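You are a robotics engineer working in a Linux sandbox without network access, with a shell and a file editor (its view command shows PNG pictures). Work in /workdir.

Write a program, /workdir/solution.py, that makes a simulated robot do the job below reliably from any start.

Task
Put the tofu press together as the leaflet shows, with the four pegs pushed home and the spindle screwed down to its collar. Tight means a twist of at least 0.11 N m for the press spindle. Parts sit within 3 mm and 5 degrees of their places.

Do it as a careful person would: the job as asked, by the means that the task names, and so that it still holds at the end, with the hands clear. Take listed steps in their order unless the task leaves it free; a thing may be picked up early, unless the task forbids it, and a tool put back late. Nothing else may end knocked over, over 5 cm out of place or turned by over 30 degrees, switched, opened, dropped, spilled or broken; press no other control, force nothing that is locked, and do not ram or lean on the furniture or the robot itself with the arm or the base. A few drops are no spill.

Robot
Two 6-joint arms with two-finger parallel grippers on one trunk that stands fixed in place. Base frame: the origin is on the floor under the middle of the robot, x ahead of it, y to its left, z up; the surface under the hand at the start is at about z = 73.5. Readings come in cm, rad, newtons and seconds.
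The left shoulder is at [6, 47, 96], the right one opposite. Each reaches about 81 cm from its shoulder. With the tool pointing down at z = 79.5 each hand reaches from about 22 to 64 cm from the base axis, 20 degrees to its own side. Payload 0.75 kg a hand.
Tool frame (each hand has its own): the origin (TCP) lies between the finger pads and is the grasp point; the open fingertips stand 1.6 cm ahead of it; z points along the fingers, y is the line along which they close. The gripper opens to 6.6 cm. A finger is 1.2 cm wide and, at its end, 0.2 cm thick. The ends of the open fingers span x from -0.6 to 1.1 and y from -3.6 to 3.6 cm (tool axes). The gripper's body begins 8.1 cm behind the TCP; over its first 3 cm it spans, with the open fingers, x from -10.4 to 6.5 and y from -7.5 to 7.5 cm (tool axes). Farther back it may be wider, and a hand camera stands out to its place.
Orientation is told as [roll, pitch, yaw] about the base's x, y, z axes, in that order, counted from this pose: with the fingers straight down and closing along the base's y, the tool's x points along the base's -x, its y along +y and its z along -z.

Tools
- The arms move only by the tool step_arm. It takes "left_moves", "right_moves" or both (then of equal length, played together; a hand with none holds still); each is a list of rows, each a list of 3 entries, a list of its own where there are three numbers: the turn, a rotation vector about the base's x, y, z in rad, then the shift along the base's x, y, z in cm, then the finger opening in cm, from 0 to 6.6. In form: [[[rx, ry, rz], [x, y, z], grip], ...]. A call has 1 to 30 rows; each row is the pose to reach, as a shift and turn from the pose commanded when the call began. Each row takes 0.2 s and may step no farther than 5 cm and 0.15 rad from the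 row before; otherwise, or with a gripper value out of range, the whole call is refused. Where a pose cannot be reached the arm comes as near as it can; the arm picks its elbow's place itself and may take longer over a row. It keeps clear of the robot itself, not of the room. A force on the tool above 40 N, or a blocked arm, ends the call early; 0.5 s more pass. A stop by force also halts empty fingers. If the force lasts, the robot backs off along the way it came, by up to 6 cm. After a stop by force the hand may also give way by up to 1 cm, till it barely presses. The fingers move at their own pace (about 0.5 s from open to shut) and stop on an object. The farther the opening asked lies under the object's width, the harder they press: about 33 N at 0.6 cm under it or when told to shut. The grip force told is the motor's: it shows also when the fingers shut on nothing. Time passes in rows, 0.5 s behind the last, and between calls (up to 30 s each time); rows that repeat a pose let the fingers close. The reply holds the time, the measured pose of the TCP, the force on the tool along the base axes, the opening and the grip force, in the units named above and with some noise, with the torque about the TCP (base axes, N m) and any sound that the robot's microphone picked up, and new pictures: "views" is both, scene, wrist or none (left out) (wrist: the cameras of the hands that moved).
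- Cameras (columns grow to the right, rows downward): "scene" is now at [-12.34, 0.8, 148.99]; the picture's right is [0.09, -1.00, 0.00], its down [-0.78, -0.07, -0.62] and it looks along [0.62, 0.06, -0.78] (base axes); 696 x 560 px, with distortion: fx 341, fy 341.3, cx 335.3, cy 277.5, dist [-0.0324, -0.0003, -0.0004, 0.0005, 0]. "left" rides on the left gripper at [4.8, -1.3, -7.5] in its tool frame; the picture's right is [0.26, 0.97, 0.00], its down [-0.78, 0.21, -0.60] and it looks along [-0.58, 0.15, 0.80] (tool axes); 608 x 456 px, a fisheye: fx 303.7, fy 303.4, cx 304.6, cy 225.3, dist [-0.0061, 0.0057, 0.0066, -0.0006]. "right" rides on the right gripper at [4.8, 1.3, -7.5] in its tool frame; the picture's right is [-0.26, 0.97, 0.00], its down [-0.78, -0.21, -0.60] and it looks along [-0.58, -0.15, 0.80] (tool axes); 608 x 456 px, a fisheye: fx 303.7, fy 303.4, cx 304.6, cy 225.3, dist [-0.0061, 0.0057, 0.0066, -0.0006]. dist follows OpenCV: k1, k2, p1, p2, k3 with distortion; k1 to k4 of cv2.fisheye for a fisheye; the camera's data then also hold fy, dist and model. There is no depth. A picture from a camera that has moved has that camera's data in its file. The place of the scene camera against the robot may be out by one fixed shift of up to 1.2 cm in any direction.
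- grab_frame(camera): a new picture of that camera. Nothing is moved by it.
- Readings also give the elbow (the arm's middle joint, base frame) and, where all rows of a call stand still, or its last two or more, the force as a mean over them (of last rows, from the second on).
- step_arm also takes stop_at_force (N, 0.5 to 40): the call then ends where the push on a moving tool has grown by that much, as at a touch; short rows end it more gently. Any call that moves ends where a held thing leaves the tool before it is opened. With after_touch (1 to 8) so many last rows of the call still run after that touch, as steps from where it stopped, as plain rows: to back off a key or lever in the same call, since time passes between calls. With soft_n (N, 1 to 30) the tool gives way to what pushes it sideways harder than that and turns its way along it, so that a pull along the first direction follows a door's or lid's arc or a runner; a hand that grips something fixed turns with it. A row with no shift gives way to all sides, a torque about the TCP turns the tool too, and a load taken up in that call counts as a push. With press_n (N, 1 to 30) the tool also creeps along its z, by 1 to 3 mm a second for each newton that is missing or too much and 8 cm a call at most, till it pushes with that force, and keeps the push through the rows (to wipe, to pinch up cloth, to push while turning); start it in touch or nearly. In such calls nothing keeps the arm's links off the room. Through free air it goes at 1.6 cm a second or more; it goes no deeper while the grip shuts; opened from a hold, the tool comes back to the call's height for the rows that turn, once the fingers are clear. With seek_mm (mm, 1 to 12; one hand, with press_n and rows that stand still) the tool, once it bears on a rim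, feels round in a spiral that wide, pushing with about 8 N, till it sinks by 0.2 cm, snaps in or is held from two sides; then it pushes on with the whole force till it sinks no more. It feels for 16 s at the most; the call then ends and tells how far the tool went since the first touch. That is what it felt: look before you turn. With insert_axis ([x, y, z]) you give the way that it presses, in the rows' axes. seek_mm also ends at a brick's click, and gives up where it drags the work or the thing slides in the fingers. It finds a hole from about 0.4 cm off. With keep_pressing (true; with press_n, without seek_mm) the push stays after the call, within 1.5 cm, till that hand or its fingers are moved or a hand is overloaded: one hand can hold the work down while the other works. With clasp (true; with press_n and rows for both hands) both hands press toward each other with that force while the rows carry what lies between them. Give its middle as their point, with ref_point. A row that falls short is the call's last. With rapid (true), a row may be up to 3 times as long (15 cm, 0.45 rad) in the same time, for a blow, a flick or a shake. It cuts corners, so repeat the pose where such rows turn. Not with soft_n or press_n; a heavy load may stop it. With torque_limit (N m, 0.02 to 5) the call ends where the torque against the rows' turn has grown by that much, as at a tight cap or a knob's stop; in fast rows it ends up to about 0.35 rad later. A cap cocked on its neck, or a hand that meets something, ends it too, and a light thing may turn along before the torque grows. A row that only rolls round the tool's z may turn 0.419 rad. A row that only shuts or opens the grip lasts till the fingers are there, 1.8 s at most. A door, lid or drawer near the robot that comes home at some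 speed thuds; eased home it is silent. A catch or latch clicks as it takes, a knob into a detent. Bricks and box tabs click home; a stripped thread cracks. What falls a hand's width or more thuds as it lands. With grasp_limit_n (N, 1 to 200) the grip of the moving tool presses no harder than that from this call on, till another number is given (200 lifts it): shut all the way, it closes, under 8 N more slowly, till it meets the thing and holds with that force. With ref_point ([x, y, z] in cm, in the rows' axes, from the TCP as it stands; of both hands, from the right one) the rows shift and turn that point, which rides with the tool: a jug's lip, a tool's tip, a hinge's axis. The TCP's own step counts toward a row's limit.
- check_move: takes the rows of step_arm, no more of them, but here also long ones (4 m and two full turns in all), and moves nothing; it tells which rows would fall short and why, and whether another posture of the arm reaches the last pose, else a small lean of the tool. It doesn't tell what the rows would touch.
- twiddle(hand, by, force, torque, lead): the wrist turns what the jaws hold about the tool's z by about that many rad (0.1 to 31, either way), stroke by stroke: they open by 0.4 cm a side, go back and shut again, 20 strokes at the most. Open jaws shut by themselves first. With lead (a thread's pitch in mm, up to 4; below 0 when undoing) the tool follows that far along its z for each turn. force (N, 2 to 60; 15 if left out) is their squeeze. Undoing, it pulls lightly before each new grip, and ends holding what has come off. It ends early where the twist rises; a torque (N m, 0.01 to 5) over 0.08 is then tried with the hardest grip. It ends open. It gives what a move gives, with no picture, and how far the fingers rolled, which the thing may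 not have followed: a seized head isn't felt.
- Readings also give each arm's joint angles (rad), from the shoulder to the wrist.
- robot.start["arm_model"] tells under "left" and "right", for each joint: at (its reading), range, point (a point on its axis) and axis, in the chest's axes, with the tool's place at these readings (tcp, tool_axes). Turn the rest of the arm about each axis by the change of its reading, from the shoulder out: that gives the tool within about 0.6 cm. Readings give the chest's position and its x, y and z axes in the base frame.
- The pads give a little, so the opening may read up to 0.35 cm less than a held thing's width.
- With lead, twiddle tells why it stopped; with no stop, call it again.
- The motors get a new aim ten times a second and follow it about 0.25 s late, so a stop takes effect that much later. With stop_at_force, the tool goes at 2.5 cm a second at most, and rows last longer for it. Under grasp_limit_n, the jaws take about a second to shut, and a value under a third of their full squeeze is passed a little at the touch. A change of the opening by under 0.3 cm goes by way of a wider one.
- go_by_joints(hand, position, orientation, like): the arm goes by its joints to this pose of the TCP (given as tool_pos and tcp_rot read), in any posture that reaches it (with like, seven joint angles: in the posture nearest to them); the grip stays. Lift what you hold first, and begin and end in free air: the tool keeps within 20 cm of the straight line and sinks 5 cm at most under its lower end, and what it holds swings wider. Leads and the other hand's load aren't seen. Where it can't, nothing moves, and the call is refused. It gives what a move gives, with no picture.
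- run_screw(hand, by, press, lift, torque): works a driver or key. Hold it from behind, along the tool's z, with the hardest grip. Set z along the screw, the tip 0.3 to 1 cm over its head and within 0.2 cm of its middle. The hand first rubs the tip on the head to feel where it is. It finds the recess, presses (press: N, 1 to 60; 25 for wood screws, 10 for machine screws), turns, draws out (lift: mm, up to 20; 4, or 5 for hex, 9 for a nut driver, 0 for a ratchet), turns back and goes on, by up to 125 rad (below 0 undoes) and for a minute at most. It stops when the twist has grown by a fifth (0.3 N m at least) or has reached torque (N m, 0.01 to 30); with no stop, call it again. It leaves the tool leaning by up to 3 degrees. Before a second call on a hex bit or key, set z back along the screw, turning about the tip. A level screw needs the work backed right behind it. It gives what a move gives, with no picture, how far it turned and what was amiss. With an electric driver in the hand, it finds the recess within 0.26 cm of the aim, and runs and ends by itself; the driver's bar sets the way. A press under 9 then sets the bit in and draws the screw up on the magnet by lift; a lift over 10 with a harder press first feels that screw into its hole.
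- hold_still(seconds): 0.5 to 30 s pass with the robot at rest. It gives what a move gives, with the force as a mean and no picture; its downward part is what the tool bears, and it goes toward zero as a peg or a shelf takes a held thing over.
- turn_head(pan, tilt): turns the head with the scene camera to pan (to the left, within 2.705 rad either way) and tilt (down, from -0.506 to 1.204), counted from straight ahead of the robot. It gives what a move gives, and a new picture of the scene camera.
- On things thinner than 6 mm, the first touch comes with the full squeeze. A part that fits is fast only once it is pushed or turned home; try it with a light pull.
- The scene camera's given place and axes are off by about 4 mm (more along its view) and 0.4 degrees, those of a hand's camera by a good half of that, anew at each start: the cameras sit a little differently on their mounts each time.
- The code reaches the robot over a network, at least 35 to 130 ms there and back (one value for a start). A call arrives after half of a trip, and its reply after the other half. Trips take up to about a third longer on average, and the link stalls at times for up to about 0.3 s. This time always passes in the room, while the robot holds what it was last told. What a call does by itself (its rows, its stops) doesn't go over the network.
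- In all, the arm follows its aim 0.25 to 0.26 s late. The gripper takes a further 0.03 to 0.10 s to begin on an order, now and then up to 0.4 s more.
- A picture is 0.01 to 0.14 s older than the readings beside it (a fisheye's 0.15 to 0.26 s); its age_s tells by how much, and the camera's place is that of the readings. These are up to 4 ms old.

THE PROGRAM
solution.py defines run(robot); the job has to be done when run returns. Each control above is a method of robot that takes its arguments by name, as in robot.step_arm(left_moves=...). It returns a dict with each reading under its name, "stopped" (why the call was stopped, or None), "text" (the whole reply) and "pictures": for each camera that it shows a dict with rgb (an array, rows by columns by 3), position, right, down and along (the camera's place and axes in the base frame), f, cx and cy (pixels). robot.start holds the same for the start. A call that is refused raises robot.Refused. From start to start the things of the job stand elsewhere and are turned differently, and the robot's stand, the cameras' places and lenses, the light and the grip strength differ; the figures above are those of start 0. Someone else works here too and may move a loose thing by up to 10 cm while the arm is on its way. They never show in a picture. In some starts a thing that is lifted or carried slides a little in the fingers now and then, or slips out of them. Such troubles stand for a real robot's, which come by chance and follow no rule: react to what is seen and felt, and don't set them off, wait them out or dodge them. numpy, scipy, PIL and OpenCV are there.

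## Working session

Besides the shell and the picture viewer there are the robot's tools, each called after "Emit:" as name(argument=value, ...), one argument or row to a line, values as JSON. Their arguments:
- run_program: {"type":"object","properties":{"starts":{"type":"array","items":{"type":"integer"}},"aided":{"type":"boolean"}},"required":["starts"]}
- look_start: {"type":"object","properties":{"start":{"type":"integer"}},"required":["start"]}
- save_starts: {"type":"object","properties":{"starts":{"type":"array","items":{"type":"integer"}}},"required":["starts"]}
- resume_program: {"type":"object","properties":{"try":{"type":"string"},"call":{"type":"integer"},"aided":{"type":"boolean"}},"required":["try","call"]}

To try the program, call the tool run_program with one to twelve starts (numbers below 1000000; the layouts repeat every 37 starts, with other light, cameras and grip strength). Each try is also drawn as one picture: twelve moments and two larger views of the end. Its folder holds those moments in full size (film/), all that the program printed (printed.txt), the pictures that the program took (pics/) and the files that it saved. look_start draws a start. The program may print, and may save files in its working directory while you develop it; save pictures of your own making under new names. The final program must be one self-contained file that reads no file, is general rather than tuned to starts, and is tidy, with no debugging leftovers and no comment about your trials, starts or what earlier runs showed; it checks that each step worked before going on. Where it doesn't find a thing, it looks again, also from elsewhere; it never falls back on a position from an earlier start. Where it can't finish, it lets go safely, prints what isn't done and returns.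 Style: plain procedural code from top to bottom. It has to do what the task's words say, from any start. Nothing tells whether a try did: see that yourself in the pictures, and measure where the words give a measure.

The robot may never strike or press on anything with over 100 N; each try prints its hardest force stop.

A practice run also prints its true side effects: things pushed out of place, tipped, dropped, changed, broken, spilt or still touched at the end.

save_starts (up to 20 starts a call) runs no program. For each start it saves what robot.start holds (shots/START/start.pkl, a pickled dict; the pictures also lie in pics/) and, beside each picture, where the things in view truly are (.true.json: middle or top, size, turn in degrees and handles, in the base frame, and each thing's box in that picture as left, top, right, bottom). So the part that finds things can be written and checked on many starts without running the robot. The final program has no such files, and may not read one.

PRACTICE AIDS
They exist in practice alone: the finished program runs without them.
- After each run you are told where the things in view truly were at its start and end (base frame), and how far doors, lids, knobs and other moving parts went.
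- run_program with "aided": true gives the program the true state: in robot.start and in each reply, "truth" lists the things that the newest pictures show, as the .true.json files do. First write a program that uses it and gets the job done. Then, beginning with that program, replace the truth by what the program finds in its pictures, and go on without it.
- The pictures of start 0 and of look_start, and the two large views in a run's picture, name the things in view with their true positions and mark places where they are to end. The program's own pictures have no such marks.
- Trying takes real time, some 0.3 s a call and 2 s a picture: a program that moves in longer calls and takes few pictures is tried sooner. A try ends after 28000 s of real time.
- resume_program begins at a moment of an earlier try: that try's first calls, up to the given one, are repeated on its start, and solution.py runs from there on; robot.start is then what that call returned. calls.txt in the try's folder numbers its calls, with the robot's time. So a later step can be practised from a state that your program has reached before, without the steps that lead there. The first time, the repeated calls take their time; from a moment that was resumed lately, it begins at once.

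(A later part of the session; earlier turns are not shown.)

```bash
cd /workdir; sed -n 320,362p src/70_task.py; cat src/65_look.py src/60_motion.py
```

```text
    sweep = joints_for(hand, np.array([pose_of(hand), seated, seated @ shift((0, 0, -STANDOFF))]))
    lines = [mouth.mean(0) - pose_of(each + " camera")[:3, 3] for each in (HANDS if anew else [hand])]
    q = plan_view(OTHER[hand], groups, (16, 20, 25, 32), (0.4, 0.65, 0.9, 1.15), sweep, lines)
    travel(robot, OTHER[hand], parking(OTHER[hand]) if q is None else q)


def line_up(robot, name, job, aside):
    """Hold a part half a stride over the mouth of its place, as exactly as the cameras can tell."""
    hand, heading, height = PARENT[name], -goal_of(job)[:3, Z], job["depth"] + STRIDE / 2
    settle(robot, hand, tool_at(name, job, height + 0.5, aside), heading, 0, at(LOCAL[name], job["tips"]), 1)
    for attempt in range(3):
        tool, tips = tool_at(name, job, height, aside), at(LOCAL[name], job["tips"])
        if off_line(at(tool, tips) - at(pose_of(hand), tips), heading) < 0.08 * attempt:
            break
        settle(robot, hand, tool, heading, 0.06, tips)
        look(robot)


def approach(name, job, aside):
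    """The postures of the run-up that ends half a stride inside the mouth of a part's place."""
    tool = tool_at(name, job, job["depth"] + STRIDE / 2, aside)
    return run_up(PARENT[name], tool, -goal_of(job)[:3, Z], at(tool @ LOCAL[name], job["tips"]).mean(0))


def look_after_push(robot, name):
    shaken(PARENT[name])
    look(robot, doubted="bed" if PARTS[name] == "peg" else None)


def rub(robot, name, job, aside=(0, 0)):
    """Move a part round in a small spiral while it bears lightly on what stops it."""
    hand, height, share = PARENT[name], misfit(name, job)[0] - 0.45, np.linspace(0, 1, 20)[1:, None]
    spiral = 0.3 * np.minimum(share / 0.75, (1 - share) / 0.25) ** 0.7 * np.c_[np.cos(17 * share), np.sin(17 * share)]
    follow(robot, hand, joints_for(hand, np.array([tool_at(name, job, height, spot) for spot in spiral + aside])), 0)


def start_in(robot, name, job):
    """Bring a part through the mouth of its place; where it lands on the rim, try again a little aside."""
    hand, twin = PARENT[name], nearest_twin(name, goal_of(job))
    aside = -0.06 * twin[Z, :2]  # a level push rises a little as it sets off
    line_up(robot, name, job, aside)
    follow(robot, hand, approach(name, job, aside)[-1:], 0)
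    for _ in range(5):
# ---------------------------------------------------------------- looking

def is_seen(quality, name):
    return name in quality and quality[name][0] > 10 and quality[name][1] > 0.5


def slipped_poses(name, widely):
    """Poses to which a held part may have sunk or swung between the pads."""
    pad = pose_of(PARENT[name]) @ shift(PAD)
    sinking = np.r_[unit(-pad[Z, :3] * [1, 0, 1]), 0, 0, 0]
    steps = [np.outer(np.arange(-0.8, 3, 0.4), sinking), np.outer((-0.2, -0.12, -0.06, 0.06, 0.12, 0.2), np.eye(6)[4])]
    if widely:
        steps += [np.outer(RANDOM.uniform(0, 2.5, 60), sinking) + RANDOM.normal(size=(60, 6)) * SLIP * [2, 1, 2, 1, 8, 1],
                  RANDOM.normal(size=(60, 6)) * SLIP * [7, 5, 7, 5, 8, 5]]
    return pad @ from_step(np.vstack(steps)) @ inv(pad) @ pose_of(name)


def regain(name, pictures):
    """Find a part again that may not be where it was thought to be; True if it is found."""
    pose, parent, slides = pose_of(name), PARENT[name], np.arange(-1.6, 1.7, 0.4)
    if parent in HANDS:
        may_slip(parent, 2)
        present = fit_from(pictures, name, [pose])
        return fit_from(pictures, name, [pose_of(name), *slipped_poses(name, present < 0.5)]) > 0.45
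    spread, starts = RESTING, [pose]
    if name == "bed":
        spread, starts = RESTING * [1, 1, 0, 0, 0, 0.4], [pose, *pose @ shift(grid([0], slides, [0]))]
    elif parent == "bed":
        spread, starts = 3 * JOLT, [pose, *pose @ shift(grid([0], [0], slides * 0.7))]
        starts += [pose_of("bed") @ SEATS[name]] if name in SEATS else []
    loosen(name, spread, shift(pose[:3, 3]))
    if fit_from(pictures, name, [*starts, *jiggle(np.tile(pose, (8, 1, 1)), spread)]) > 0.49:
        return True
    return parent == "mat" and find(name, pictures, True) and is_seen(fit(pictures, [name]), name)


def look(robot, cameras=HANDS, doubted=None):
    """Take pictures and correct the estimate by them; returns them and how well each body matched."""
    rest(robot, "left")
    pictures = [prepare(robot.grab_frame(camera=camera)["pictures"][camera], camera) for camera in cameras]
    for hand in HANDS:
        wander(hand, 0.03)
        may_slip(hand, 0.15)
    for name in bodies()[1:]:
        loosen(name, JOLT / 12 * (FLAT if name == "bed" else 1))
    before = remember()
    quality = fit(pictures, bodies())
    # The bed comes first, as it carries other parts along.
    for names in (bodies()[1:2], bodies()[2:]):
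        changed = False
        for name in names:
            if quality[name][0] > 20 and (name == doubted or not is_seen(quality, name)):
                fitted = remember()
                if name == "bed":
                    restore(before)
                if regain(name, pictures):
                    before[1][name], changed = LOCAL[name], True
                    before[2][SLOTS[name], SLOTS[name]] += np.diag(np.square(JOLT * (3 * FLAT if name == "bed" else 2)))
                else:
                    restore(fitted)
        if changed:
            restore(before)
            quality = fit(pictures, bodies())
    return [pin(picture) for picture in pictures], quality


def look_at(robot, hand, points, distance, across=None):
    """Bring a free hand's camera to where it looks down on some points."""
    q = plan_view(hand, [points], [distance, 1.2 * distance], (0.1, 0.35, 0.6, 0.85), [], across)
    if q is not None:
        travel(robot, hand, q)


def survey(robot, variety=0):
    """Look the whole mat over, from above and with both hands, and find the parts that are not known.

    The place where a part has gone missing is also looked at from two sides. Variety shifts the viewpoints.
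    """
    for hand in HANDS:
        travel(robot, hand, parking(hand))
    pictures, patch = look(robot, ["scene"])[0], grid(np.linspace(-14, 14, 8), np.linspace(-18, 18, 10), [2])
    for hand, x, y in (("left", -10, 25), ("right", -14, -30), ("right", 8, -24), ("left", -4, 0)):
        middle = (x, y, 0) + min(variety, 3) * RANDOM.uniform(-3, 3, 3) * [1, 1, 0]
        look_at(robot, hand, at(pose_of("mat"), middle + patch), 36)
        pictures += look(robot, [hand])[0]
    for spot in [np.r_[LOST[name][:2], pose_of("mat")[Z, 3]] for name in unknown_parts() if name in LOST]:
        hand, lines = "left" if spot[Y] > 0 else "right", [UP, UP]
        for _ in range(2):
            look_at(robot, hand, spot + 0.6 * patch, 25, lines)
            pictures += look(robot, [hand])[0]
            lines += 2 * [spot - pose_of(hand + " camera")[:3, 3]]
    for any_way in (False, True):
        for name in unknown_parts():
            if not find_in_rack(name, pictures):
                find(name, pictures, any_way)
    fit(pictures, bodies())


def get_bearings(robot):
    """Find the mat and the large parts with the scene camera, and both hands by those."""
    for hand in HANDS:
        start = posture(hand)
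        above = start - [0, 0.2, 0, 0, 0, 0]
        follow(robot, hand, [above, parking(hand)])
    for pan, tilt in ((0, 0.85), (0.15, 0.75), (-0.15, 0.95)):
        reply = robot.turn_head(pan=pan, tilt=tilt)
        take_readings(reply)
        for name in bodies():
            del PARENT[name]
        put("scene camera", None, stated_pose(reply["pictures"]["scene"]), [0.7] * 3 + [0.008] * 3)
        picture = prepare(reply["pictures"]["scene"], "scene")
        if find_mat(picture):
            for name in sorted(PARTS, reverse=True):
                find_in_rack(name, [picture])
            if find("bed", [picture]):
                break
    else:
        raise RuntimeError("the bed is not to be seen")
    for name in ("beam", "lid"):
        find(name, [picture])
    fit([picture], bodies())
    for hand in HANDS:
        look_at(robot, hand, at(pose_of("bed"), model("bed")["points"][::4]) + (0, 8 * SIDE[hand], 0), 42)
        rest(robot, hand)
        find_hand(hand, prepare(robot.grab_frame(camera=hand)["pictures"][hand], hand))


# ---------------------------------------------------------------- moving

# A joint stands off its command by a sag, plus a band of friction against the way it last moved.
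# Sag and drag are per unit of the weight's turning load on the joint.
SAG = np.array([0, -7.5, -7.7, -30, -21, 0]) / 1000
BAND = np.array([4.6, 4.0, 4.0, 3.4, 3.4, 6.0]) / 1000
DRAG = np.array([0, 3.4, 3.9, 0, 0, 0]) / 1000
STRIDE = 1.1


def lead(hand, q, way=0):
    """How far the command has to lie beyond a posture that the joints come to in given ways."""
    frames = arm_frames(hand, q)
    masses = np.array([frames[2][:3, 3], frames[4][:3, 3], (frames[6] @ shift((-1, 0, -11)))[:3, 3]])
    borne = [(0.5, 0.5, 1)] * 2 + [(0, 0.5, 1)] * 4
    load = np.array([np.cross(weights @ (masses - frame[:3, 3]), frame[:3, axis])[Z] / 30
                     for frame, axis, weights in zip(frames, JOINT_AXES, borne)])
    return SAG * load + (BAND + DRAG * np.abs(load)) * way


def begin_arms():
    for hand, arm in ARMS.items():
        arm.update(command=arm["read"] + lead(hand, arm["read"]), grip=WIDE)


def take_readings(reply):
    """Bring the estimate up to a reply's readings, and notice a part that has left a hand."""
    for hand, arm in ARMS.items():
        read = read_joints(reply, hand)
        wander(hand, 1.5 * norm((read - arm["read"]) * JOINT_PACE))
        arm.update(read=read, width=reply[hand + "_grip_width"])
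    for hand, arm in ARMS.items():
        name = held_by(hand)
        if name and arm["width"] < max(0.2, arm["holding"] - 1.6):
            attach(name, "bed")
            if name not in SEATS:
                lose(name)
            raise RuntimeError(f"the {PARTS[name]} has slipped out of the {hand} hand")


def rows_for(hand, commands):
    """The rows of one call through joint commands."""
    start, poses = tool_pose(hand, ARMS[hand]["command"]), tool_pose(hand, commands)
    turned = Rotation.from_matrix(poses[:, :3, :3] @ start[:3, :3].T).as_rotvec()
    return [[a, b, float(ARMS[hand]["grip"])] for a, b in zip(turned.tolist(), (poses - start)[:, :3, 3].tolist())]


def row_count(hand, start, end, stride, swing):
    """How many rows a straight move of the joints takes at a stride in cm and a swing in rad."""
    poses = tool_pose(hand, np.linspace(start, end, 9))
    steps = to_step(inv(poses[:-1]) @ poses[1:])
    return int(8 * max(norm(steps[:, :3]).max() / stride, norm(steps[:, 3:]).max() / swing)) + 1


def send(robot, hand, commands, **options):
    """One call that takes a hand through joint commands; tells why it was stopped, if it was."""
    reply = robot.step_arm(**{hand + "_moves": rows_for(hand, commands)}, **options)
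    read = read_joints(reply, hand)
    cut_short = reply["stopped"] or "out of reach" in reply["text"]
    ARMS[hand]["command"] = read + lead(hand, read) if cut_short else commands[-1]
    if reply["stopped"]:
        ARMS[OTHER[hand]]["command"] = read_joints(reply, OTHER[hand])
    take_readings(reply)
    return reply["stopped"]


def follow(robot, hand, path, learning=0.8, **options):
    """Move an arm through postures, a row each, leading every joint by its sag and its friction.

    In free air a share of what it misses by goes to correct where its command is taken to be.
    A move that may touch learns nothing, and tells whether it was stopped.
    """
    arm = ARMS[hand]
    last, way, aims = arm["read"], np.zeros(6), []
    for wanted in np.array(path) - posture(hand) + arm["read"]:
        moves = np.abs(wanted - last) > 0.0012
        way, last = np.where(moves, np.sign(wanted - last), way), np.where(moves, wanted, last)
        aims.append(np.clip(wanted + lead(hand, wanted, way), JOINT_LOW - 0.12, JOINT_STOPS))
    while aims:
        commands = [arm["command"]]
        while aims and len(commands) <= 30:
            count = row_count(hand, commands[-1], aims[0], 4.7, 0.14)
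            commands.append(aims.pop(0) if count == 1 else commands[-1] + (aims[0] - commands[-1]) / count)
        stopped = send(robot, hand, np.array(commands[1:]), **options)
        if stopped and learning:
            raise RuntimeError(f"the {hand} arm was stopped: {stopped}")
        if stopped:
            return True
    missed = arm["command"] - arm["read"] - lead(hand, arm["read"], way)
    arm["command"] = arm["command"] - learning * np.abs(way) * missed / max(1, np.abs(missed).max() / 0.06)
    return False


def glide(robot, hand, tool, stride=1.2, learning=0.5):
    """Move the tool straight to a pose."""
    start = pose_of(hand)
    step = to_step(inv(start) @ tool)
    count = int(max(norm(step[:3]), 10 * norm(step[3:])) / stride) + 1
    path = joints_for(hand, start @ from_step(np.outer(np.arange(1, count + 1) / count, step)))
    if leeway(path).min() < -0.1:
        raise RuntimeError(f"the {hand} arm cannot reach")
    return follow(robot, hand, path, learning)


def run_up(hand, tool, heading, pivot):
    """Postures two strides and one stride before a pose, at it, and one stride on along a heading.

    The tool tips a little about the pivot on the way, so that the elbow keeps sliding.
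    """
    wrist = tool[:3, 3] - WRIST_TO_TCP * tool[:3, Z]
    outward = unit(wrist - shoulder(hand))
    lever, stretch = np.cross(wrist - pivot, outward), heading @ outward
    least = 0.3 * min(1, joints_for(hand, tool)[2] - 0.2)
    tipping = lever / (lever @ lever + 60) * (0 if stretch > least else min(0, -least - 0.5 * stretch))
    strides = from_step(np.outer((-1, 0, 1), np.r_[STRIDE * heading, tipping]))
    before, there, beyond = joints_for(hand, shift(pivot) @ strides @ shift(-pivot) @ tool)
    if leeway(there) < -0.1:
        raise RuntimeError(f"the {hand} arm cannot reach")
    step = np.copysign(np.maximum(np.abs(there - before), 0.005), there - before)
    return np.array([there - 2 * step, there - step, there, beyond])


def settle(robot, hand, tool, heading, within, points=(PAD,), attempts=4):
    """Come to a pose, by the same run-up every time, until given points of the tool are read to be there."""
    wanted = at(tool, np.array(points))
    path = run_up(hand, tool, heading, wanted.mean(0))[[0, 0, 1, 2]]
    for attempt, learning in enumerate((0.7, 0.6, 0.4, 0.3)[:attempts]):
        follow(robot, hand, path, learning)
        if off_line(at(pose_of(hand), np.array(points)) - wanted, heading) < within * (1 + attempt / 6):
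            break


def off_line(errors, heading):
    """The largest of some errors, with their parts along a heading counting a third."""
    return norm(errors - np.outer(errors @ heading, heading) * 2 / 3).max()


def rest(robot, hand, rows=1):
    return send(robot, hand, np.tile(ARMS[hand]["command"], (rows, 1)))


def set_grip(robot, hand, opening):
    ARMS[hand]["grip"] = opening
    if rest(robot, hand, 2):
        rest(robot, hand, 2)


def get_clear(robot, hand, ways):
    """Draw a hand and its load straight away from what is near, along the freest of the given ways."""
    distances = np.arange(0, 12.1, 0.5)
    tools = shift(np.multiply.outer(distances, ways)) @ pose_of(hand)
    q = joints_for(hand, tools)
    gaps = np.minimum(2, room(hand, q, ARMS[hand]["width"]))
    merit = gaps + np.cumsum(np.minimum(gaps - gaps[0].clip(max=0), 0) - 9 * (leeway(q) < -0.07), 0)
    k, way = np.unravel_index(np.argmax(merit - 0.03 * distances[:, None]), merit.shape)
    if k:
        glide(robot, hand, tools[k, way], learning=0)


def parking(hand):
    return np.array([-0.25 * SIDE[hand], -0.5, 1.7, 0, 1.7, 0])


def travel(robot, hand, goal, opening=WIDE):
    """Take an arm to a posture by a clear route, sending the other away if it is in the way."""
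    arm, other = ARMS[hand], OTHER[hand]
    if norm(goal - posture(hand)) < 0.01 and (held_by(hand) or arm["grip"] == opening):
        return
    size = arm["width"] if held_by(hand) else max(opening, arm["width"])
    crowded = not held_by(other) and room(hand, goal, size) < min(1.5, room(hand, goal, size, []))
    nodes = None if crowded else route(hand, goal, size)
    if nodes is None and not held_by(other) and norm(goal - parking(hand)) > 0:
        travel(robot, other, parking(other))
    for _ in range(2):
        nodes = route(hand, goal, size) if nodes is None else nodes
    if nodes is None:
        raise RuntimeError(f"the {hand} arm finds no clear way")
    path = [nodes[0]]
    for node in nodes[1:]:
        path += list(np.linspace(path[-1], node, row_count(hand, path[-1], node, 3.9, 0.125) + 1)[1:])
    if not held_by(hand):
        arm["grip"] = opening
    may_slip(hand, 1)
    follow(robot, hand, [0.65 * path[0] + 0.35 * path[1], *path[1:-1], 0.3 * path[-2] + 0.7 * path[-1], path[-1]])
```

```bash
cd /workdir; cat src/20_models.py src/30_state.py
```

```text
# ---------------------------------------------------------------- solid models

UNKNOWN, BLUE, WHITE, PALE, RED, DARK = range(6)
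# Per material: log red/blue, log red/green, and log brightness against the mat's.
COLOURS = np.array([[0, 0, 0], [-0.5, -0.24, 0], [0, 0, 0.3], [0.4, 0.14, 0.2], [0.61, 0.3, -0.4], [0.3, 0.21, -0.5]])

PLATE, SOCKET_X, SOCKET_TOP, SLAT_X, LONG_Y, SHORT_X = 2.0, 11.54, 5.6, 3.11, 5.07, 6.54
SHOULDER_Z, LOWER_HOLE, UPPER_HOLE, BEAM_TOP = 13.0, 2.03, 15.75, 2.2
PEG_SHANK, PEG_LENGTH = 4.6, 6.8
THREAD_Z, COLLAR_Z, KNOB_Z, KNOB_TOP, KNOB_FLATS, KNOB_WIDTH = 3.05, 5.1, 6.6, 8.45, 3.88, 4.3


def box(x, y, low, high, length, width, material, rotation=EYE):
    half = np.array([length, width, high - low]) / 2
    return shift((x, y, (low + high) / 2)) @ rotation, half, False, material


def post(x, y, low, high, radius, material):
    return shift((x, y, (low + high) / 2)), np.array([radius, radius, (high - low) / 2]), True, material


def ring(centre, radius, rotation=EYE):
    """Points and directions along the rim of a hole."""
    rim = shift(centre) @ rotation @ turns(max(8, int(22 * radius))) @ shift((radius, 0, 0))
    return rim[:, :3, 3], rim[:, :3, Y]


def material_at(solids, points):
    found = np.full(len(points), -1)
    for frame, half, is_round, material in solids:
        u = np.abs(at(inv(frame), points)) / half
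        found[(u.max(1) <= 1) & (norm(u[:, :2]) * is_round <= 1)] = material
    return found


def solid_edges(half, is_round):
    """Points on a solid's edges, with the edges' directions and the normals of both faces."""
    edges, axes = [], np.eye(3)
    if is_round:
        for end in BOTH:
            points, along = ring((0, 0, end * half[Z]), half[X])
            edges.append((points, along, unit(points * [1, 1, 0]), unit(points * [0, 0, 1])))
    else:
        for k, a, b in grid(range(3), BOTH, BOTH):
            one, two = a * axes[k - 1], b * axes[k - 2]
            count = int(np.clip(half[k] / 0.17, 1, 24))
            points = (np.linspace(-1, 1, 2 * count + 1)[1::2, None] * axes[k] + one + two) * half
            edges.append(np.broadcast_arrays(points, axes[k], one, two))
    return [np.vstack(column) for column in zip(*edges)]


def shape(solids, rings=(), scenery=()):
    """A model: its solids, its outer edges, and points that fill it. Scenery gives no edges."""
    edges = list(rings)
    for frame, half, is_round, material in solids:
        points, along, one, two = solid_edges(half, is_round)
        beside = [material_at(solids, at(frame, points + 0.01 * way)) for way in (one + two, one - two, two - one)]
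        outer = (np.array(beside) != material).all(0)
        edges.append((at(frame, points[outer]), along[outer] @ frame[:3, :3].T))
    points, along = (np.vstack(column) for column in zip(*edges))
    cloud = RANDOM.uniform(points.min(0), points.max(0), (3000, 3))
    cloud = cloud[material_at(solids, cloud) >= 0][:240]
    frames, half, is_round, material = (np.array(column) for column in zip(*solids, *scenery))
    return dict(frames=frames, half=half, round=is_round, material=material, points=points, along=along,
                cloud=cloud, cloud_material=material_at(solids, cloud))


def mat_shape():
    """The work mat, from the middle of its top, with the fixtures on and around it."""
    scenery = [box(7.5, -8.5, -5, -1.2, 75, 130, PALE), box(-5.5, -62.5, -1.2, 6.5, 41, 29, UNKNOWN),
               box(17.0, 22.5, -1.8, 28, 0.5, 42, UNKNOWN, turn(Y, 0.48)), box(37, -53, -1.2, 9, 18, 28, UNKNOWN)]
    scenery += [box(0, 59, -1.2, 70, 120, 2, UNKNOWN)]
    fixtures = [box(-24.47, -27.5, 0, 1.4, 0.6, 17.6, WHITE), box(-20.35, -27.5, 0, 1.8, 0.6, 16.8, WHITE)]
    fixtures += [box(x, 34.25, 0, 1.8, 0.8, 16.6, WHITE) for x in (-13.5, -7.5)]
    fixtures += [box(1, y, 0, 1.8, 3.78, 4.78, WHITE) for y in (-22, -29.5)]
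    fixtures += [post(1, -38.5, 0, 1.8, 1.28, WHITE), post(-11.5, -38.5, 0, 1.3, 1.16, WHITE)]
    return shape([box(0, 0, -1.2, 0, 56, 90, BLUE)] + fixtures[4:], scenery=scenery + fixtures[:4])


def bed_shape():
    solids, rings = [box(0, 0, 0, PLATE, 28, 16, PALE)], []
    for a, b in grid(BOTH, BOTH):
        solids += [box(a * SOCKET_X + b * 1.945, 0, PLATE, SOCKET_TOP, 0.77, 3.68, RED),
                   box(a * SOCKET_X, b * 1.45, PLATE, SOCKET_TOP, 3.12, 0.78, RED),
                   box(0, a * LONG_Y + b * 0.82, PLATE, PLATE + 0.67, 9, 0.35, RED),
                   box(a * 8.92, b * LONG_Y, PLATE, PLATE + 0.67, 0.35, 1.56, RED),
                   post(a * SLAT_X, b * 2.2, PLATE, PLATE + 1.02, 0.39, RED)]
        rings.append(ring((a * SOCKET_X, b * 1.84, PLATE + LOWER_HOLE), 0.45, turn(X, PI / 2)))
    return shape(solids, rings)


def upright_shape():
    return shape([box(0, 0, 0, SHOULDER_Z, 3, 2, RED), box(0, 0, SHOULDER_Z, 17.6, 1.8, 2, RED)],
                 [ring((0, y, z), 0.45, turn(X, PI / 2)) for y in BOTH for z in (LOWER_HOLE, UPPER_HOLE)])


def beam_shape():
    solids, end = [box(0, 0, 0, BEAM_TOP, 2 * SOCKET_X - 1.95, 3.6, RED)], 14 - SOCKET_X - 0.975
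    solids += [box(a * (14 - end / 2), 0, 0, BEAM_TOP, end, 3.6, RED) for a in BOTH]
    solids += [box(a * SOCKET_X, b * 1.4325, 0, BEAM_TOP, 1.95, 0.735, RED) for a in BOTH for b in BOTH]
    return shape(solids, [ring((0, 0, z), 0.97) for z in (0, BEAM_TOP)])


def slat_shape():
    drains = [ring((x, y, 1.6), 0.18) for x in (-1.4, 1.4) for y in (-3, -1.5, 0, 1.5, 3)]
    return shape([box(0, 0, 0, 1.6, 4.6, 7.8, PALE)], drains + [ring((0, y, 1.6), 0.455) for y in (-2.2, 2.2)])


def side_shape(length, notch, notch_low):
    """A side of the mould, with two notches through its upper or its lower half."""
    end = length / 2 - notch - 0.61
    return shape([box(0, 0, 3 - notch_low, 6 - notch_low, length, 1.1, PALE),
                  box(0, 0, notch_low, notch_low + 3, 2 * notch - 1.22, 1.1, PALE)]
                 + [box(a * (length - end) / 2, 0, notch_low, notch_low + 3, end, 1.1, PALE) for a in BOTH])


def spindle_shape():
    knob = [box(0, 0, KNOB_Z, KNOB_TOP, KNOB_FLATS / 3 ** 0.5, KNOB_FLATS, RED, third) for third in turns(3)]
    return shape([post(0, 0, 0, THREAD_Z, 0.75, RED), post(0, 0, THREAD_Z, COLLAR_Z, 0.85, RED),
                  post(0, 0, COLLAR_Z, KNOB_Z, 1.31, RED)] + knob)


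SHAPES = {
    "mat": mat_shape(), "bed": bed_shape(), "upright": upright_shape(), "beam": beam_shape(), "slat": slat_shape(),
    "long side": side_shape(17.2, SHORT_X, 3), "short side": side_shape(14.2, LONG_Y, 0), "spindle": spindle_shape(),
    "lid": shape([box(0, 0, 0, 1.1, 11.6, 8.6, PALE), box(0, 0, 1.1, 5.2, 6, 2.8, RED)], [ring((0, 0, 5.2), 0.67)]),
    "block": shape([post(0, 0, 0, 1, 0.59, RED), post(0, 0, 1, 3.7, 1.8, RED), post(0, 0, 3.7, 4, 1.5, RED)]),
    "peg": shape([post(0, 0, 0, 0.5, 0.32, DARK), post(0, 0, 0.5, PEG_SHANK, 0.4, DARK),
                  post(0, 0, PEG_SHANK, PEG_LENGTH, 0.8, DARK)]),
}
# Per kind of part, largest first: how many there are, how many turns about z leave it the same,
# and the turns by which it can rest on a flat surface, the usual one first.
ON_FACE = [turn(X, PI / 2)]
KINDS = {
    "bed": (1, 2, [EYE]),
    "beam": (1, 2, [EYE] + ON_FACE),
    "long side": (2, 2, [EYE, turn(X, PI)] + ON_FACE),
    "short side": (2, 2, [EYE, turn(X, PI)] + ON_FACE),
    "lid": (1, 2, [EYE, turn(X, 2.19)]),
    "upright": (2, 2, [EYE, turn(Y, PI / 2)] + ON_FACE),
    "slat": (2, 2, [EYE, turn(Y, PI / 2)] + ON_FACE),
    "spindle": (1, 24, [EYE, turn(X, PI), turn(X, 1.39)]),
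    "block": (1, 24, [EYE, turn(X, PI), turn(X, 0.69)] + ON_FACE),
    "peg": (4, 24, [turn(X, 1.48)]),
}
PARTS = {f"{kind} {k + 1}" if count > 1 else kind: kind for kind, (count, _, _) in KINDS.items() for k in range(count)}
# Where the racks on the mat hold their parts.
RACK_SLOTS = {
    "short side": [shift((-10.5, y, 0.3)) for y in (27.5, 32)],
    "long side": [shift((-10.5, y, 0.3)) for y in (36.5, 41)],
    "peg": [shift((-18.4, y, 1.7)) @ turn(Y, -PI / 2) for y in (-20, -25, -30, -35)],
}


def model(name):
    return SHAPES[PARTS.get(name, name)]


def symmetries(name):
    return turns(KINDS[PARTS[name]][1])


# ---------------------------------------------------------------- the pose estimate

# A node has a pose in its parent's axes and six slots in the covariance. A hand hangs on its
# arm's joint readings plus their unknown offsets; its own pose is the small error left over.
NAMES = [hand + end for hand in HANDS for end in (" joints", "", " camera")] + ["scene camera", "mat", *PARTS]
SLOTS = {name: slice(6 * k, 6 * k + 6) for k, name in enumerate(NAMES)}
SIZE = 6 * len(NAMES)
COVARIANCE = np.zeros((SIZE, SIZE))
PARENT, LOCAL = {}, {}
FITTED, SEATS = {}, {}  # the part of each finished job, and each such part's seat in the bed's axes
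LOST = {}  # where each part that has gone missing was last
ARMS = {hand: {} for hand in HANDS}
WANDER = np.array([0.12, 0.12, 0.12, 0.0035, 0.0035, 0.0035])
SLIP = np.array([0.1, 0.01, 0.1, 0.003, 0.03, 0.003])
JOLT = np.array([0.1, 0.1, 0.1, 0.02, 0.02, 0.02])


def locate(name):
    """A node's pose in the base frame, and how that pose moves with the estimate's slots."""
    slope = np.zeros((6, SIZE))
    if name is None:
        return EYE, slope
    if name.endswith("joints"):
        hand = name.split()[0]
        frames = arm_frames(hand, ARMS[hand]["read"] + LOCAL[name])
        axes = np.array([frame[:3, axis] for frame, axis in zip(frames, JOINT_AXES)])
        slope[:, SLOTS[name]] = np.hstack([np.cross([frame[:3, 3] for frame in frames[:6]], axes), axes]).T
        return frames[6], slope
    pose, slope = locate(PARENT[name])
    pose = pose @ LOCAL[name]
    slope[:, SLOTS[name]] = adjoint(pose)
    return pose, slope


def pose_of(name):
    return locate(name)[0]


def relative(name, base):
    """A node's pose in another's axes, and how it moves in its own axes with the slots."""
    (pose, slope), (base_pose, base_slope) = locate(name), locate(base)
    return inv(base_pose) @ pose, adjoint(inv(pose)) @ (slope - base_slope)


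def posture(hand):
    return joints_for(hand, pose_of(hand))


def bodies():
    return [name for name in ("mat", *PARTS) if name in PARENT]


def unknown_parts():
    return [name for name in PARTS if name not in PARENT]


def held_by(hand):
    return next((name for name in PARTS if PARENT.get(name) == hand), None)


def nudge(step):
    for name in PARENT:
        part = step[SLOTS[name]]
        if part.any():
            LOCAL[name] = LOCAL[name] + part if name.endswith("joints") else LOCAL[name] @ from_step(part)


def loosen(name, spread, frame=None):
    """Add uncertainty to a node, along and about the axes of a frame (its own by default)."""
    carry = np.eye(6) if frame is None else adjoint(inv(pose_of(name)) @ frame)
    COVARIANCE[SLOTS[name], SLOTS[name]] += (carry * np.square(spread)) @ carry.T


def put(name, parent, pose, spread):
    """Start a node afresh at a pose in the base frame, uncertain along the base's axes."""
    PARENT[name], LOCAL[name] = parent, inv(pose_of(parent)) @ pose
    COVARIANCE[SLOTS[name]] = COVARIANCE[:, SLOTS[name]] = 0
    loosen(name, spread, shift(pose[:3, 3]))


def attach(name, parent):
    """Let a part ride on another node from now on."""
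    change = np.eye(SIZE)
    LOCAL[name], change[SLOTS[name]] = relative(name, parent)
    PARENT[name] = parent
    COVARIANCE[:] = change @ COVARIANCE @ change.T


def lose(name):
    LOST[name] = pose_of(name)[:3, 3]
    del PARENT[name]


def constrain(name, base, expected, spread):
    """Take in that a node is at an expected pose in another's axes, within a spread."""
    pose, slope = relative(name, base)
    gain = COVARIANCE @ slope.T @ inv(slope @ COVARIANCE @ slope.T + np.diag(np.square(spread)))
    nudge(gain @ to_step(inv(pose) @ expected))
    COVARIANCE[:] -= gain @ slope @ COVARIANCE


def wander(hand, amount):
    """Forget part of what is known of a hand's leftover error, as its arm has moved."""
    keep = np.exp(-amount)
    LOCAL[hand] = from_step(keep * to_step(LOCAL[hand]))
    COVARIANCE[SLOTS[hand]] *= keep
    COVARIANCE[:, SLOTS[hand]] *= keep
    loosen(hand, WANDER * np.sqrt(1 - keep ** 2))


def may_slip(hand, amount):
    """Allow for a hand's load having slid or turned between the pads."""
    if held_by(hand):
        loosen(held_by(hand), amount * SLIP, pose_of(hand) @ shift(PAD))


def remember():
    return dict(PARENT), dict(LOCAL), COVARIANCE.copy()


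def restore(state):
    PARENT.clear()
    PARENT.update(state[0])
    LOCAL.update(state[1])
    COVARIANCE[:] = state[2]


def read_joints(reply, hand):
    roll, pitch, yaw = reply[hand + "_tcp_rot"]
    pose = shift(reply[hand + "_tool_pos"]) @ turn(Z, yaw) @ turn(Y, pitch) @ turn(X, roll) @ turn(Y, PI)
    return joints_for(hand, pose)


def stated_pose(picture):
    pose = shift(picture["position"])
    pose[:3, :3] = np.transpose([picture["right"], picture["down"], picture["along"]])
    return from_step(to_step(pose))


def begin_estimate(start):
    for table in (PARENT, FITTED, SEATS, LOST):
        table.clear()
    COVARIANCE[:] = 0
    for hand in HANDS:
        joints, read = hand + " joints", read_joints(start, hand)
        ARMS[hand].update(read=read, width=start[hand + "_grip_width"])
        PARENT[joints], LOCAL[joints] = None, np.zeros(6)
        COVARIANCE[SLOTS[joints], SLOTS[joints]] = np.diag(np.square([0.025, 0.015, 0.015, 0.05, 0.03, 0.04]))
        put(hand, joints, tool_pose(hand, read), WANDER)
        put(hand + " camera", hand, stated_pose(start["pictures"][hand]), [0.25] * 3 + [0.005] * 3)
```

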